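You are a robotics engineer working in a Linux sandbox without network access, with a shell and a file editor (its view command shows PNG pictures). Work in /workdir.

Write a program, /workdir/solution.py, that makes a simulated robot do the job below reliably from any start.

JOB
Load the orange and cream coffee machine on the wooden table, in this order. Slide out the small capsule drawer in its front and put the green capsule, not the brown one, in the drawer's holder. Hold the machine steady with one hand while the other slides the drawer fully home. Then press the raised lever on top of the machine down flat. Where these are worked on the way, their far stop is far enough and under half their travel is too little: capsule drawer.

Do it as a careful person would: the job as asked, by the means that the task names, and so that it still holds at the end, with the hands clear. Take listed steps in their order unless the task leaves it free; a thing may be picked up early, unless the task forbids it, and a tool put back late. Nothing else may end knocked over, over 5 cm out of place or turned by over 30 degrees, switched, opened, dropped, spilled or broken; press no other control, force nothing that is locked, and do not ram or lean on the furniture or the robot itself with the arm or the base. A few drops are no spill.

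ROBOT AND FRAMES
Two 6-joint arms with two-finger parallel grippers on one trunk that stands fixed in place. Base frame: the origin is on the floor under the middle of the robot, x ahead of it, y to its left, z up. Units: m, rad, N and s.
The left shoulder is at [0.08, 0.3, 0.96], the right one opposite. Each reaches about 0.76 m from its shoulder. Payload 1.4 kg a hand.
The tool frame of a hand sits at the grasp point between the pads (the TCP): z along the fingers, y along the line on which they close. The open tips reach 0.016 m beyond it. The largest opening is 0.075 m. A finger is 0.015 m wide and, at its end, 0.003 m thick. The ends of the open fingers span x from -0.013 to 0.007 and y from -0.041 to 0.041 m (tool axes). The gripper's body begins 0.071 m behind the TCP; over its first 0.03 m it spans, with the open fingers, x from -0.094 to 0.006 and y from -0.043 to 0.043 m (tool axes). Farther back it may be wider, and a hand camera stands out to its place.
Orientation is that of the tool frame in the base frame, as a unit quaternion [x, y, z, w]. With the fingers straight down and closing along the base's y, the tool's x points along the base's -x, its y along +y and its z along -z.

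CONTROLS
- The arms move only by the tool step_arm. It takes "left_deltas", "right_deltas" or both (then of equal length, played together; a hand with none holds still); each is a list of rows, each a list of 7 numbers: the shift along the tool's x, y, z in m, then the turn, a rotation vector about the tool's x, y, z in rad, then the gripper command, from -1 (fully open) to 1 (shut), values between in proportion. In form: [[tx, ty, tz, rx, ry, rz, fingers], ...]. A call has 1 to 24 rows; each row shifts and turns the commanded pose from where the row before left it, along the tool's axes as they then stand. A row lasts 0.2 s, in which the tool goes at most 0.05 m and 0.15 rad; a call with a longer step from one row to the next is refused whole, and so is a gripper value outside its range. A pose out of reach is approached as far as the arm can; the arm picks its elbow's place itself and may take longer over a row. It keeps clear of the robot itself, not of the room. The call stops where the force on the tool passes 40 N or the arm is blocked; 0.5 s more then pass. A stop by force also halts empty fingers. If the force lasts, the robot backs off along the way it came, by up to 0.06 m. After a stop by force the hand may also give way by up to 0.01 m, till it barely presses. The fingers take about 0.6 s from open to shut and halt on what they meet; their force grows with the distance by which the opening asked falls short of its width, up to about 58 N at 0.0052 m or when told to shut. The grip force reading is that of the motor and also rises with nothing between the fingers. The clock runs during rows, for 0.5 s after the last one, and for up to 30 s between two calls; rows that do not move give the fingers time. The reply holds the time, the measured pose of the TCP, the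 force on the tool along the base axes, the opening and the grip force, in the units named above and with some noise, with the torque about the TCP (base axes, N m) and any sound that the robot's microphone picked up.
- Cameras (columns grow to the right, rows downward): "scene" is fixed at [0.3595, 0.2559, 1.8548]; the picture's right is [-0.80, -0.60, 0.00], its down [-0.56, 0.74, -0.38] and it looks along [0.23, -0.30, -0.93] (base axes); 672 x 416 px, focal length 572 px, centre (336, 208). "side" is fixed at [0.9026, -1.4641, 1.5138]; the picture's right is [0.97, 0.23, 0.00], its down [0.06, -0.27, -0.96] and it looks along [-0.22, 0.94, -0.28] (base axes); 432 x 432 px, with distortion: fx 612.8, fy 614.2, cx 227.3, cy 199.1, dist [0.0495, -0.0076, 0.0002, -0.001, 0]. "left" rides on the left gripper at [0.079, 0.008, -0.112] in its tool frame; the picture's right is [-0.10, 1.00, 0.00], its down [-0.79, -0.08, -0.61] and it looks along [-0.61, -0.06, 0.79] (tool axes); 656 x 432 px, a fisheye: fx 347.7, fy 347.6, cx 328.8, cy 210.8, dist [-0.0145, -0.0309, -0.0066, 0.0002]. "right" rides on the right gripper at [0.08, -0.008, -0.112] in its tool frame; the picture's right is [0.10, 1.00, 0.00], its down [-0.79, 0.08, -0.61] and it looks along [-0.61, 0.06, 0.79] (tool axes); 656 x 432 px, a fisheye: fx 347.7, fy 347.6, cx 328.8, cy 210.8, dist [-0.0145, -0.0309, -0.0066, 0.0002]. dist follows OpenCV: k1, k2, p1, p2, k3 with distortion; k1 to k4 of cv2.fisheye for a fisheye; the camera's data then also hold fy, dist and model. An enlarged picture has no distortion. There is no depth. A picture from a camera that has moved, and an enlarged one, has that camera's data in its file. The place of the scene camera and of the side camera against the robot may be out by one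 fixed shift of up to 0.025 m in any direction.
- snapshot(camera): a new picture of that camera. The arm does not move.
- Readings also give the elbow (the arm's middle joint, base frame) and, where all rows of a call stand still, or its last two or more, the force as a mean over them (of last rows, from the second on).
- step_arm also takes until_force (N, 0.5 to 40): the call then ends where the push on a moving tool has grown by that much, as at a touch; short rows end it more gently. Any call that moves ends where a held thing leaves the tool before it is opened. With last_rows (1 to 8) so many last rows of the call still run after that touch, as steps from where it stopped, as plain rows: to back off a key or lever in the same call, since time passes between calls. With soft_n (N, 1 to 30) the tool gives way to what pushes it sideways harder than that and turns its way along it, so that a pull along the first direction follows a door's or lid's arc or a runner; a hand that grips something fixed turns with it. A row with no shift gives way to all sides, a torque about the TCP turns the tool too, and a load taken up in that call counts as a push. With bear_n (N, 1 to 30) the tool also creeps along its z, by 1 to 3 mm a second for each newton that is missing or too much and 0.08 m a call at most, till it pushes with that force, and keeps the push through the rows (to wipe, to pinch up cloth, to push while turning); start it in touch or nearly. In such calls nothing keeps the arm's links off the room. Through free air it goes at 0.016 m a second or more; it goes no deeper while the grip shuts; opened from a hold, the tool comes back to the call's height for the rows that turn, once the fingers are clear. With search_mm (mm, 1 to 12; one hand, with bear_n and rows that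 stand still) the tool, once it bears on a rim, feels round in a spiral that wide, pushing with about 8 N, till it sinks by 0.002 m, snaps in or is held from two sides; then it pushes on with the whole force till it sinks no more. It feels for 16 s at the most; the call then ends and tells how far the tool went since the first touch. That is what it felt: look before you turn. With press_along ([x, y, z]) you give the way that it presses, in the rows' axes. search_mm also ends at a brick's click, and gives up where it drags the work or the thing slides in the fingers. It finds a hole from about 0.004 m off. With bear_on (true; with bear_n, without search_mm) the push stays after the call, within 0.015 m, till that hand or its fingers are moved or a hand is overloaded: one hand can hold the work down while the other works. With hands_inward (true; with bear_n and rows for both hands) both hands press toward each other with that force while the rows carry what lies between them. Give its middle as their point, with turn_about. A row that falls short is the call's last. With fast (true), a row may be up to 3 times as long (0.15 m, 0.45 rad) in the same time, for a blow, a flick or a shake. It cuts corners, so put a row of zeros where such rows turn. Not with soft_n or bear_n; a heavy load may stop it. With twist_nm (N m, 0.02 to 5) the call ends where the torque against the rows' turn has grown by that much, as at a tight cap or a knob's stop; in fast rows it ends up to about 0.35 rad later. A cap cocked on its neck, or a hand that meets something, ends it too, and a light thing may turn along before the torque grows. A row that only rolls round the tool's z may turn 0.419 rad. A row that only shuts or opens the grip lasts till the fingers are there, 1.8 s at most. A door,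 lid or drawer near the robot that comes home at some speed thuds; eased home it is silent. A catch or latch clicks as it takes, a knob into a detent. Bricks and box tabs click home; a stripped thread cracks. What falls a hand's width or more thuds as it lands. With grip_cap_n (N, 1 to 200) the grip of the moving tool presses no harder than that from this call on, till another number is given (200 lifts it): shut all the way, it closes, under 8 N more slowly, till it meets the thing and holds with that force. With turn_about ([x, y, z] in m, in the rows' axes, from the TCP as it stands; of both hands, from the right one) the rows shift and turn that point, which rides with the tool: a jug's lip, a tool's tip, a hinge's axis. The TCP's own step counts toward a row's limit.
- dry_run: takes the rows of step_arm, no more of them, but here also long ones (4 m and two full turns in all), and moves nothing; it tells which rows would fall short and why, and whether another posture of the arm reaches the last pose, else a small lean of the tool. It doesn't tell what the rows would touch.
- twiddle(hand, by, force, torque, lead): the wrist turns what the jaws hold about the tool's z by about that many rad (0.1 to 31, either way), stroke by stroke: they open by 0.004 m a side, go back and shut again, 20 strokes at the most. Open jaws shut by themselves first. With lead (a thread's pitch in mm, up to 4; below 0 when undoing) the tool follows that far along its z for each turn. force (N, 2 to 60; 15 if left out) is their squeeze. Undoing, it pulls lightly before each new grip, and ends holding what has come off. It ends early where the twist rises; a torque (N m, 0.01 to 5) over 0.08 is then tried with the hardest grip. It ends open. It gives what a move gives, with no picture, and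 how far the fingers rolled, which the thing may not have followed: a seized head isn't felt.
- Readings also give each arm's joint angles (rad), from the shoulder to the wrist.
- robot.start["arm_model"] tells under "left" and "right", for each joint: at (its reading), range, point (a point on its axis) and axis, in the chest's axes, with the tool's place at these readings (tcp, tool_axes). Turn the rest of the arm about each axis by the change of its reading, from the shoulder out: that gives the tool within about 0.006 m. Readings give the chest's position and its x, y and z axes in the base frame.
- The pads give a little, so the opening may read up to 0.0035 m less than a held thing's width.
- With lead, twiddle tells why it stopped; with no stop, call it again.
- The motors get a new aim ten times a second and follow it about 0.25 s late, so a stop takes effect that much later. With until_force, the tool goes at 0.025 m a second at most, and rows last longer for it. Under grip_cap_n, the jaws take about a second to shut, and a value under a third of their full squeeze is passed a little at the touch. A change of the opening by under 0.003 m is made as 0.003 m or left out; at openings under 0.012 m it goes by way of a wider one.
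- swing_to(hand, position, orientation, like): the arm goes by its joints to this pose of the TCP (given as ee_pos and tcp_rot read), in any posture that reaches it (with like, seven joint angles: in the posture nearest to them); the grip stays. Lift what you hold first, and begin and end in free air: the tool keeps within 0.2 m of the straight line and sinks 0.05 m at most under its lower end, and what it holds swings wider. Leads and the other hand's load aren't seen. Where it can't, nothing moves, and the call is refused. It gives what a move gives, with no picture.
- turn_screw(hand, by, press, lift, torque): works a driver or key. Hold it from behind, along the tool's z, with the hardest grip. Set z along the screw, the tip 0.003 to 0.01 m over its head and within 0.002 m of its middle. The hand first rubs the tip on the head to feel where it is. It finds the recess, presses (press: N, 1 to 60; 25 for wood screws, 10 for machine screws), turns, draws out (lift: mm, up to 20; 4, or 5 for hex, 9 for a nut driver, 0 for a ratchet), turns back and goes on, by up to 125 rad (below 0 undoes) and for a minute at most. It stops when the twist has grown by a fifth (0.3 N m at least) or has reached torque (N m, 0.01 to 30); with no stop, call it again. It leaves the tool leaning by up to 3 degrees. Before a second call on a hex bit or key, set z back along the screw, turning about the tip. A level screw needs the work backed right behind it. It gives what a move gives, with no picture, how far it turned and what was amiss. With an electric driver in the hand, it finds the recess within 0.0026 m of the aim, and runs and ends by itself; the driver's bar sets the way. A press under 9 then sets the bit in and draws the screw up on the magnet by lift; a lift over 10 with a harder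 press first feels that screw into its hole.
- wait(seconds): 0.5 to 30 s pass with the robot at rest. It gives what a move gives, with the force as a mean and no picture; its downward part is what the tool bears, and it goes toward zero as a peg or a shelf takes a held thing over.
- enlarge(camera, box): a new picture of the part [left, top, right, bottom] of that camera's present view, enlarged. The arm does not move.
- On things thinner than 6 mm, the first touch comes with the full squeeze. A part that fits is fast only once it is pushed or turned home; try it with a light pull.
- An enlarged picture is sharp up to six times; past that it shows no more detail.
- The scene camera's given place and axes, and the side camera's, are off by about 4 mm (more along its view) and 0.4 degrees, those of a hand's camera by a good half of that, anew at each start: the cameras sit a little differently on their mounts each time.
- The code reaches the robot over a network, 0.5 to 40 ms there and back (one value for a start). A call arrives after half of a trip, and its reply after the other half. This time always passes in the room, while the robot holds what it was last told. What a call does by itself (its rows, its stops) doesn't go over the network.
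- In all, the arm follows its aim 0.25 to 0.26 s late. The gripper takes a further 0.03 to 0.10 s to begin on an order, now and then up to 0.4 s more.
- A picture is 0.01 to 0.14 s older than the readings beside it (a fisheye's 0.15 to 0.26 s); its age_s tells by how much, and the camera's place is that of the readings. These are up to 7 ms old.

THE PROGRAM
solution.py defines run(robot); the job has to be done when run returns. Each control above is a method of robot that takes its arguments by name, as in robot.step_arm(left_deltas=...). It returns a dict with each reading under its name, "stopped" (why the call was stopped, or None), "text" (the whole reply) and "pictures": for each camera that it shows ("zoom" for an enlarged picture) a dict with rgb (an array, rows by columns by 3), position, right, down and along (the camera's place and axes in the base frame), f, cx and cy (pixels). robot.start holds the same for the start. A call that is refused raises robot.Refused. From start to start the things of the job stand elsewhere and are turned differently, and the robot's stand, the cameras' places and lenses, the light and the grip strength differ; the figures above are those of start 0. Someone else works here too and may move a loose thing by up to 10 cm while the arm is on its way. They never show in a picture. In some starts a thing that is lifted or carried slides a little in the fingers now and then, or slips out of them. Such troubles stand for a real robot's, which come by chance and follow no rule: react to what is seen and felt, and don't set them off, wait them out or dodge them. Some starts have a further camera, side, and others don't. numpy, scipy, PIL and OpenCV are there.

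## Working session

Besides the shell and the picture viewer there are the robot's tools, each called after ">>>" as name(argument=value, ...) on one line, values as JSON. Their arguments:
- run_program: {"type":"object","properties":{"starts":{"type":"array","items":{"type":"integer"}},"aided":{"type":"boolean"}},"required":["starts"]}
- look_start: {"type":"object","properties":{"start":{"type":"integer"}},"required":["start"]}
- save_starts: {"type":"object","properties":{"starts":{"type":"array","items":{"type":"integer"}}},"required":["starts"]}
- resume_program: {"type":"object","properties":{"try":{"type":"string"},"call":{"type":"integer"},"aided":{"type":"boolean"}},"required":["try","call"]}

Start 0 reads:
time_s: 0.0
left_ee_pos: [0.3976, 0.3016, 0.8847]
left_tcp_rot: [-0.002, 1.0, -0.004, 0.003]
left_wrist_force: [0.0, -0.1, -0.3]
left_torque: [-0.02, 0.02, 0.01]
left_width: 0.0749
left_grip_force: 0.0
left_joint angles: [-0.009, 0.464, 0.0, 1.63, 1.042, 1.562, -0.005]
left_elbow: [0.198, 0.301, 1.1959]
right_ee_pos: [0.3939, -0.2996, 0.8846]
right_tcp_rot: [-0.004, 1.0, -0.003, -0.006]
right_wrist_force: [0.5, 1.0, 0.8]
right_torque: [0.01, 0.0, 0.0]
right_width: 0.0749
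right_grip_force: 0.1
right_joint angles: [0.005, 0.468, 0.0, 1.632, 1.056, 1.576, -0.003]
right_elbow: [0.199, -0.299, 1.1961]
chest position: [-0.0001, 0.0001, 0.96]
chest axes: [[1.0, 0.0, 0.0], [0.0, 1.0, 0.0], [0.0, 0.0, 1.0]]
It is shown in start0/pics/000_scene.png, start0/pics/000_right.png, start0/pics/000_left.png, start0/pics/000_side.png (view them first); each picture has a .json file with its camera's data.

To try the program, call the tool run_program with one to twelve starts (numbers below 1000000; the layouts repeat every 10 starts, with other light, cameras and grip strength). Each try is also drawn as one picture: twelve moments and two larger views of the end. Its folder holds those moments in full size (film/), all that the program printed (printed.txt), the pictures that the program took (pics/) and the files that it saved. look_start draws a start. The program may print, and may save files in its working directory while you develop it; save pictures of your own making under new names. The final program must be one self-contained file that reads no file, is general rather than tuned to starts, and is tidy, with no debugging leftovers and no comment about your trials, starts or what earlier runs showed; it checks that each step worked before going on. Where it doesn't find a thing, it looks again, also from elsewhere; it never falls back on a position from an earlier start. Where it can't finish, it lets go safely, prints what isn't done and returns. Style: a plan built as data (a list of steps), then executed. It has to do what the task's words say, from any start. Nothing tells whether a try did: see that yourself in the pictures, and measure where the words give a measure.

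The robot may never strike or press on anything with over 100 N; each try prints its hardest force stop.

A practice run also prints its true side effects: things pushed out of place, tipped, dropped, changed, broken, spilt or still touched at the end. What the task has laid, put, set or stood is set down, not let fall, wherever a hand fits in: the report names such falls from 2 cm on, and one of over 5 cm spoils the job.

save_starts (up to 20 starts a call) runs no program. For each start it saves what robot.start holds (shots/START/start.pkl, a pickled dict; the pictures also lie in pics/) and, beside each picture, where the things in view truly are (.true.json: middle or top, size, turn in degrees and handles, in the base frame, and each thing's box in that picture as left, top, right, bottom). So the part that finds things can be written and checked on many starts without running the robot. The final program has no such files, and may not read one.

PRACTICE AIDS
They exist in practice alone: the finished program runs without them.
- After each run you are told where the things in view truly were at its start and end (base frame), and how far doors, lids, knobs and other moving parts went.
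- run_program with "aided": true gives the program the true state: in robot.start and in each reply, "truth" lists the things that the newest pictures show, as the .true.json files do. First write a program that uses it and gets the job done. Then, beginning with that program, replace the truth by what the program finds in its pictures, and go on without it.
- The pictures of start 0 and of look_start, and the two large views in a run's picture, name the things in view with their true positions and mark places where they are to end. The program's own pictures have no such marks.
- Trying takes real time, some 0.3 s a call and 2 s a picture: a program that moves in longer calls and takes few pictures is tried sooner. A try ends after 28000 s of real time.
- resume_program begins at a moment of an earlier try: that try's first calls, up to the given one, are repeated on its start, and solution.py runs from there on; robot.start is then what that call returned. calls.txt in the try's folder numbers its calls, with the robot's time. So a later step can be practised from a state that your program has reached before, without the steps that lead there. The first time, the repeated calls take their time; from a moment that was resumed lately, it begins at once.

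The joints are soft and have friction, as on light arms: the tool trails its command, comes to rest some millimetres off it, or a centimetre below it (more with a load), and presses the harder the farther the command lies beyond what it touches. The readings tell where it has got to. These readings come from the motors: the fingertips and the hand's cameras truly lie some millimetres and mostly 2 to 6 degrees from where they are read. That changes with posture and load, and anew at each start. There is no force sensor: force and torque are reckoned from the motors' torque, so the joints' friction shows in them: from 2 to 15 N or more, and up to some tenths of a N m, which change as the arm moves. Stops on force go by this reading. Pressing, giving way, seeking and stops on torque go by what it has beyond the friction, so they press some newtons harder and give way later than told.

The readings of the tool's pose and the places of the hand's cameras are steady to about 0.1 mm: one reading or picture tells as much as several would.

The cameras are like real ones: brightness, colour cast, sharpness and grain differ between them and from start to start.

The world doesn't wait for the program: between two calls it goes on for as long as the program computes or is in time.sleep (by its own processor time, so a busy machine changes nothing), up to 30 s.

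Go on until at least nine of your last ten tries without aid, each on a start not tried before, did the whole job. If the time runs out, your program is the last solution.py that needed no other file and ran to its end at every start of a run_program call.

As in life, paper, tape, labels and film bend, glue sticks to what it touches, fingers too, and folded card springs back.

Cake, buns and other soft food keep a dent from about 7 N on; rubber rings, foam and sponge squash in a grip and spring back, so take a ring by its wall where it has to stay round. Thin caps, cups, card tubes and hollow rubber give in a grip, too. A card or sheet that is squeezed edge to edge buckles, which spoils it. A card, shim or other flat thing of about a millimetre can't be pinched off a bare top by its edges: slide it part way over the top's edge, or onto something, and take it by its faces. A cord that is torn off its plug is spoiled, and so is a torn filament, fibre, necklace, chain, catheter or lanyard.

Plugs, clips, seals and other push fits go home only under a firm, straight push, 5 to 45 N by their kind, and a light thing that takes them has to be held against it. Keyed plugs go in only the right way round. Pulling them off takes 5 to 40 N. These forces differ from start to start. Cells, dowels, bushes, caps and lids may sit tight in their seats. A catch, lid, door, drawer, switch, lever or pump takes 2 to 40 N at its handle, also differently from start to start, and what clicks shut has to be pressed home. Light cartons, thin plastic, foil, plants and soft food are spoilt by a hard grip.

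```bash
cd /workdir; ls -laR . | head -50; cat start0/pics/*.json; nproc; free -g; python3 -c "import sys, numpy, scipy, cv2, PIL; print(sys.version, numpy.__version__, scipy.__version__, cv2.__version__, PIL.__version__)"
```

```text
.:
total 16
drwxr-xr-x  4 agent agent 4096 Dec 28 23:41 .
drwxr-xr-x 22 root  root  4096 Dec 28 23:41 ..
drwxr-xr-x  2 agent agent 4096 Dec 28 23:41 pics
drwxr-xr-x  3 agent agent 4096 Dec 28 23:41 start0

./pics:
total 8
drwxr-xr-x 2 agent agent 4096 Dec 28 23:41 .
drwxr-xr-x 4 agent agent 4096 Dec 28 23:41 ..

./start0:
total 12
drwxr-xr-x 3 agent agent 4096 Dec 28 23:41 .
drwxr-xr-x 4 agent agent 4096 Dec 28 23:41 ..
drwxr-xr-x 2 agent agent 4096 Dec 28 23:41 pics

./start0/pics:
total 1384
drwxr-xr-x 2 agent agent   4096 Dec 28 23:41 .
drwxr-xr-x 3 agent agent   4096 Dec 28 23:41 ..
-rw-r--r-- 1 agent agent    276 Jan  1  1970 000_left.json
-rw-r--r-- 1 agent agent 344427 Jan  1  1970 000_left.png
-rw-r--r-- 1 agent agent    276 Jan  1  1970 000_right.json
-rw-r--r-- 1 agent agent 346408 Jan  1  1970 000_right.png
-rw-r--r-- 1 agent agent    198 Jan  1  1970 000_scene.json
-rw-r--r-- 1 agent agent 419423 Jan  1  1970 000_scene.png
-rw-r--r-- 1 agent agent    276 Jan  1  1970 000_side.json
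-rw-r--r-- 1 agent agent 270474 Jan  1  1970 000_side.png
{"position": [0.3172, 0.31, 0.9968], "right": [0.0947, 0.9954, -0.0091], "down": [0.7851, -0.0691, 0.6155], "along": [0.6121, -0.0655, -0.7881], "f": 347.7, "cx": 328.8, "cy": 210.8, "fy": 347.6, "dist": [-0.0145, -0.0309, -0.0066, 0.0002], "model": "fisheye", "age_s": 0.219}{"position": [0.3164, -0.307, 0.9989], "right": [-0.1047, 0.9945, -0.0053], "down": [0.7942, 0.0867, 0.6015], "along": [0.5986, 0.0588, -0.7989], "f": 347.7, "cx": 328.8, "cy": 210.8, "fy": 347.6, "dist": [-0.0145, -0.0309, -0.0066, 0.0002], "model": "fisheye", "age_s": 0.25}{"position": [0.3595, 0.2559, 1.8548], "right": [-0.7988, -0.6016, 0.0], "down": [-0.557, 0.7396, -0.3777], "along": [0.2272, -0.3017, -0.9259], "f": 571.5, "cx": 336.0, "cy": 208.0, "age_s": 0.101}{"position": [0.9026, -1.4641, 1.5138], "right": [0.9739, 0.2271, 0.0], "down": [0.0632, -0.2711, -0.9605], "along": [-0.2182, 0.9354, -0.2783], "f": 612.8, "cx": 227.3, "cy": 199.1, "fy": 614.2, "dist": [0.0495, -0.0076, 0.0002, -0.001, 0], "model": "radial", "age_s": 0.101}2
               total        used        free      shared  buff/cache   available
Mem:               3           0           3           0           0           3
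Swap:              0           0           0
3.13.15 (main, Aug  5 2026, 12:25:43) [GCC 15.3.0] 2.3.5 1.16.1 4.12.0 12.3.0
```

View /workdir/start0/pics/000_scene.png

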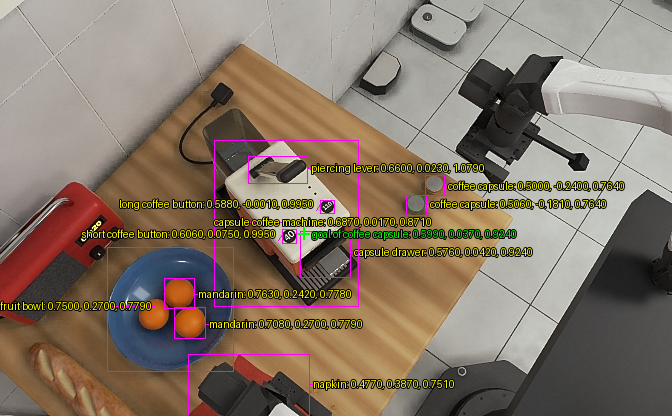

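View /workdir/start0/pics/000_right.png

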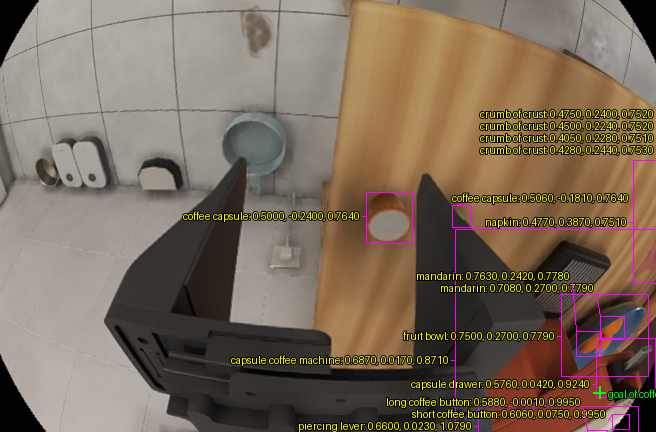

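View /workdir/start0/pics/000_left.png

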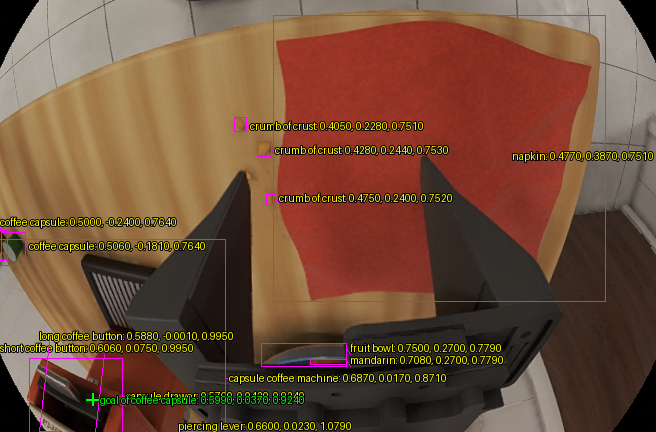

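View /workdir/start0/pics/000_side.png

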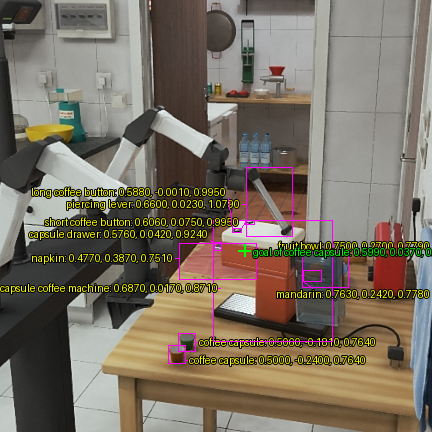

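>>> save_starts(starts=[0,1,2,3,4,5,6,7,8,9,10,11,12,13,14,15,16,17,18,19])

```text
shots/0: start.pkl, pics/000_scene.true.json, pics/000_right.true.json, pics/000_left.true.json, pics/000_side.true.json
shots/1: start.pkl, pics/000_scene.true.json, pics/000_right.true.json, pics/000_left.true.json, pics/000_side.true.json
shots/2: start.pkl, pics/000_scene.true.json, pics/000_right.true.json, pics/000_left.true.json, pics/000_side.true.json
shots/3: start.pkl, pics/000_scene.true.json, pics/000_right.true.json, pics/000_left.true.json, pics/000_side.true.json
shots/4: start.pkl, pics/000_scene.true.json, pics/000_right.true.json, pics/000_left.true.json, pics/000_side.true.json
shots/5: start.pkl, pics/000_scene.true.json, pics/000_right.true.json, pics/000_left.true.json, pics/000_side.true.json
shots/6: start.pkl, pics/000_scene.true.json, pics/000_right.true.json, pics/000_left.true.json, pics/000_side.true.json
shots/7: start.pkl, pics/000_scene.true.json, pics/000_right.true.json, pics/000_left.true.json, pics/000_side.true.json
shots/8: start.pkl, pics/000_scene.true.json, pics/000_right.true.json, pics/000_left.true.json, pics/000_side.true.json
shots/9: start.pkl, pics/000_scene.true.json, pics/000_right.true.json, pics/000_left.true.json, pics/000_side.true.json
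shots/10: start.pkl, pics/000_scene.true.json, pics/000_right.true.json, pics/000_left.true.json, pics/000_side.true.json
shots/11: start.pkl, pics/000_scene.true.json, pics/000_right.true.json, pics/000_left.true.json, pics/000_side.true.json
shots/12: start.pkl, pics/000_scene.true.json, pics/000_right.true.json, pics/000_left.true.json, pics/000_side.true.json
shots/13: start.pkl, pics/000_scene.true.json, pics/000_right.true.json, pics/000_left.true.json, pics/000_side.true.json
shots/14: start.pkl, pics/000_scene.true.json, pics/000_right.true.json, pics/000_left.true.json, pics/000_side.true.json
shots/15: start.pkl, pics/000_scene.true.json, pics/000_right.true.json, pics/000_left.true.json, pics/000_side.true.json
shots/16: start.pkl, pics/000_scene.true.json, pics/000_right.true.json, pics/000_left.true.json, pics/000_side.true.json
shots/17: start.pkl, pics/000_scene.true.json, pics/000_right.true.json, pics/000_left.true.json, pics/000_side.true.json
shots/18: start.pkl, pics/000_scene.true.json, pics/000_right.true.json, pics/000_left.true.json, pics/000_side.true.json
shots/19: start.pkl, pics/000_scene.true.json, pics/000_right.true.json, pics/000_left.true.json, pics/000_side.true.json
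```

```bash
cd /workdir; ls shots/0 shots/0/pics; cat shots/0/pics/000_scene.true.json; echo; python3 -c "
import pickle
s=pickle.load(open('shots/0/start.pkl','rb'))
for k,v in s.items():
    if k=='pictures':
        for c,p in v.items(): print(c,{a:(b if a!='rgb' else b.shape) for a,b in p.items()})
    else: print(k,':',v)
"
```

```text
shots/0:
pics
start.pkl

shots/0/pics:
000_left.json
000_left.png
000_left.true.json
000_right.json
000_right.png
000_right.true.json
000_scene.json
000_scene.png
000_scene.true.json
000_side.json
000_side.png
000_side.true.json
{"time_s": 0.0, "things": [{"name": "capsule drawer", "centre": [0.576, 0.042, 0.924], "handles": [[0.533, 0.051, 0.929]], "moves": "slides", "axis": [-0.98, 0.22, 0.0], "now": 0.0, "shut_open": [0.0, 0.072], "box": [300, 231, 350, 277]}, {"name": "coffee capsule", "centre": [0.506, -0.181, 0.764], "size": [0.039, 0.039, 0.029], "yaw": -28.0, "tilt": 0, "foot_top_z": [0.75, 0.779], "box": [406, 195, 426, 215]}, {"name": "capsule holder", "top": [0.599, 0.037, 0.924], "size": [0.043, 0.043], "yaw": -103.0}, {"name": "capsule coffee machine", "centre": [0.687, 0.017, 0.871], "size": [0.13, 0.305, 0.243], "yaw": -103.0, "tilt": 0, "foot_top_z": [0.75, 0.993], "box": [214, 140, 358, 306]}, {"name": "piercing lever", "centre": [0.66, 0.023, 1.079], "handles": [[0.631, 0.029, 1.12]], "moves": "turns", "axis": [0.22, 0.98, 0.0], "pivot": [0.714, 0.01, 1.002], "now": 54.3, "shut_open": [0.0, 55.0], "box": [248, 156, 307, 183]}, {"name": "crumb of crust", "centre": [0.428, 0.244, 0.753], "size": [0.015, 0.01, 0.006], "yaw": -46.0, "tilt": 9, "foot_top_z": [0.748, 0.757]}, {"name": "crumb of crust", "centre": [0.405, 0.228, 0.751], "size": [0.011, 0.008, 0.004], "yaw": 22.0, "tilt": 14, "foot_top_z": [0.748, 0.755]},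 {"name": "crumb of crust", "centre": [0.45, 0.224, 0.752], "size": [0.013, 0.009, 0.005], "yaw": -113.0, "tilt": 14, "foot_top_z": [0.748, 0.756]}, {"name": "crumb of crust", "centre": [0.475, 0.24, 0.752], "size": [0.011, 0.008, 0.004], "yaw": 180.0, "tilt": 9, "foot_top_z": [0.749, 0.755]}, {"name": "coffee capsule", "centre": [0.5, -0.24, 0.764], "size": [0.039, 0.039, 0.029], "yaw": -180.0, "tilt": 0, "foot_top_z": [0.75, 0.779], "box": [425, 175, 444, 195]}, {"name": "napkin", "centre": [0.477, 0.387, 0.751], "corners": [[0.605, 0.259, 0.752], [0.62, 0.525, 0.751], [0.36, 0.532, 0.753], [0.345, 0.266, 0.751]], "top_z": 0.754, "own_corners": [[0.62, 0.525, 0.751], [0.36, 0.532, 0.753], [0.345, 0.266, 0.751], [0.605, 0.259, 0.752]], "lies_open": 1.0, "box": [188, 354, 309, 416]}, {"name": "short coffee button", "centre": [0.606, 0.075, 0.995], "handles": [[0.606, 0.075, 0.997]], "moves": "slides", "axis": [0.0, 0.0, -1.0], "now": -0.0, "shut_open": [0.0, 0.002], "box": [282, 229, 296, 243]}, {"name": "mandarin", "centre": [0.708, 0.27, 0.779], "size": [0.058, 0.058, 0.048], "yaw": 180.0, "tilt": 15, "foot_top_z": [0.748, 0.81], "box": [174, 307, 205, 338]}, {"name": "fruit bowl", "centre": [0.75, 0.27, 0.779], "size": [0.23, 0.23, 0.057], "yaw": -180.0, "tilt": 0, "foot_top_z": [0.75, 0.807], "box": [107, 247, 233, 371]}, {"name": "long coffee button", "centre": [0.588, -0.001, 0.995], "handles": [[0.588, -0.001, 0.997]], "moves": "slides", "axis": [0.0, 0.0, -1.0], "now": -0.0, "shut_open": [0.0, 0.002], "box": [320, 200, 334, 213]}, {"name": "mandarin", "centre": [0.763, 0.242, 0.778], "size": [0.058, 0.058, 0.048], "yaw": 180.0, "tilt": 15, "foot_top_z": [0.745, 0.812], "box": [164, 278, 194, 308]}]}
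stopped : None
text : time_s: 0.0
left_ee_pos: [0.3976, 0.3016, 0.8847]
left_tcp_rot: [-0.002, 1.0, -0.004, 0.003]
left_wrist_force: [0.0, -0.1, -0.3]
left_torque: [-0.02, 0.02, 0.01]
left_width: 0.0749
left_grip_force: 0.0
left_joint angles: [-0.009, 0.464, 0.0, 1.63, 1.042, 1.562, -0.005]
left_elbow: [0.198, 0.301, 1.1959]
right_ee_pos: [0.3939, -0.2996, 0.8846]
right_tcp_rot: [-0.004, 1.0, -0.003, -0.006]
right_wrist_force: [0.5, 1.0, 0.8]
right_torque: [0.01, 0.0, 0.0]
right_width: 0.0749
right_grip_force: 0.1
right_joint angles: [0.005, 0.468, 0.0, 1.632, 1.056, 1.576, -0.003]
right_elbow: [0.199, -0.299, 1.1961]
chest position: [-0.0001, 0.0001, 0.96]
chest axes: [[1.0, 0.0, 0.0], [0.0, 1.0, 0.0], [0.0, 0.0, 1.0]]
time_s : 0.0
left_ee_pos : [0.3976, 0.3016, 0.8847]
left_tcp_rot : [-0.002, 1.0, -0.004, 0.003]
left_wrist_force : [0.0, -0.1, -0.3]
left_torque : [-0.02, 0.02, 0.01]
left_width : 0.0749
left_grip_force : 0.0
left_joint angles : [-0.009, 0.464, 0.0, 1.63, 1.042, 1.562, -0.005]
left_elbow : [0.198, 0.301, 1.1959]
right_ee_pos : [0.3939, -0.2996, 0.8846]
right_tcp_rot : [-0.004, 1.0, -0.003, -0.006]
right_wrist_force : [0.5, 1.0, 0.8]
right_torque : [0.01, 0.0, 0.0]
right_width : 0.0749
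right_grip_force : 0.1
right_joint angles : [0.005, 0.468, 0.0, 1.632, 1.056, 1.576, -0.003]
right_elbow : [0.199, -0.299, 1.1961]
chest position : [-0.0001, 0.0001, 0.96]
chest axes : [[1.0, 0.0, 0.0], [0.0, 1.0, 0.0], [0.0, 0.0, 1.0]]
scene {'position': array([0.3595, 0.2559, 1.8548]), 'right': array([-0.7988, -0.6016,  0.    ]), 'down': array([-0.557 ,  0.7396, -0.3777]), 'along': array([ 0.2272, -0.3017, -0.9259]), 'f': 571.5, 'cx': 336.0, 'cy': 208.0, 'age_s': 0.101, 'rgb': (416, 672, 3)}
right {'position': array([ 0.3164, -0.307 ,  0.9989]), 'right': array([-0.1047,  0.9945, -0.0053]), 'down': array([0.7942, 0.0867, 0.6015]), 'along': array([ 0.5986,  0.0588, -0.7989]), 'f': 347.7, 'cx': 328.8, 'cy': 210.8, 'fy': 347.6, 'dist': array([-0.0145, -0.0309, -0.0066,  0.0002]), 'model': 'fisheye', 'age_s': 0.25, 'rgb': (432, 656, 3)}
left {'position': array([0.3172, 0.31  , 0.9968]), 'right': array([ 0.0947,  0.9954, -0.0091]), 'down': array([ 0.7851, -0.0691,  0.6155]), 'along': array([ 0.6121, -0.0655, -0.7881]), 'f': 347.7, 'cx': 328.8, 'cy': 210.8, 'fy': 347.6, 'dist': array([-0.0145, -0.0309, -0.0066,  0.0002]), 'model': 'fisheye', 'age_s': 0.219, 'rgb': (432, 656, 3)}
side {'position': array([ 0.9026, -1.4641,  1.5138]), 'right': array([0.9739, 0.2271, 0.    ]), 'down': array([ 0.0632, -0.2711, -0.9605]), 'along': array([-0.2182,  0.9354, -0.2783]), 'f': 612.8, 'cx': 227.3, 'cy': 199.1, 'fy': 614.2, 'dist': array([ 0.0495, -0.0076,  0.0002, -0.001 ,  0.    ]), 'model': 'radial', 'age_s': 0.101, 'rgb': (432, 432, 3)}
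arm_model : {'left': {'at': [-0.00838, 0.46496, 0.0, 1.63031, 1.04161, 1.56259, -0.00489], 'range': [[-2.58309, 3.01942], [-1.53589, 2.05949], [0.0, 0.0], [0.03491, 3.05433], [-1.53589, 1.53589], [0.03491, 3.10669], [-2.05949, 2.05949]], 'point': [[0.06, 0.3, -0.0409], [0.08, 0.3001, 0.0], [0.08, 0.3001, 0.0], [0.1984, 0.3011, 0.236], [0.4405, 0.3031, 0.1652], [0.4803, 0.3035, 0.0914], [0.441, 0.3029, 0.0559]], 'axis': [[0.0, 0.0, -1.0], [-0.0083, 1.0, 0.0], [0.0, 0.0, 0.0], [-0.0083, 1.0, 0.0], [-0.0083, 1.0, 0.0], [1.0, 0.0083, 0.0047], [-0.0047, 0.0082, 1.0]], 'slides': [False, False, False, False, False, False, False], 'tcp': [0.3976, 0.3016, -0.0753], 'tool_axes': [[-1.0, -0.0034, -0.0047], [-0.0034, 1.0, -0.0082], [0.0047, -0.0082, -1.0]]}, 'right': {'at': [0.00436, 0.46688, 0.0, 1.63136, 1.05505, 1.57603, -0.00332], 'range': [[-2.58309, 3.01942], [-1.53589, 2.05949], [0.0, 0.0], [0.03491, 3.05433], [-1.53589, 1.53589], [0.03491, 3.10669], [-2.05949, 2.05949]], 'point': [[0.06, -0.3, -0.0409], [0.08, -0.2999, 0.0], [0.08, -0.2999, 0.0], [0.1988, -0.2994, 0.2357], [0.4407, -0.2983, 0.1643], [0.4794, -0.2981, 0.0898], [0.4395, -0.2985, 0.055]], 'axis': [[0.0, 0.0, 1.0], [-0.0044, 1.0, 0.0], [0.0, 0.0, 0.0], [-0.0044, 1.0, 0.0], [-0.0044, 1.0, 0.0], [-0.9999, -0.0044, 0.0116], [-0.0116, -0.0052, -0.9999]], 'slides': [False, False, False, False, False, False, False], 'tcp': [0.3939, -0.2995, -0.0755], 'tool_axes': [[-0.9999, -0.0078, 0.0117], [-0.0079, 1.0, -0.0051], [-0.0116, -0.0052, -0.9999]]}}
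```

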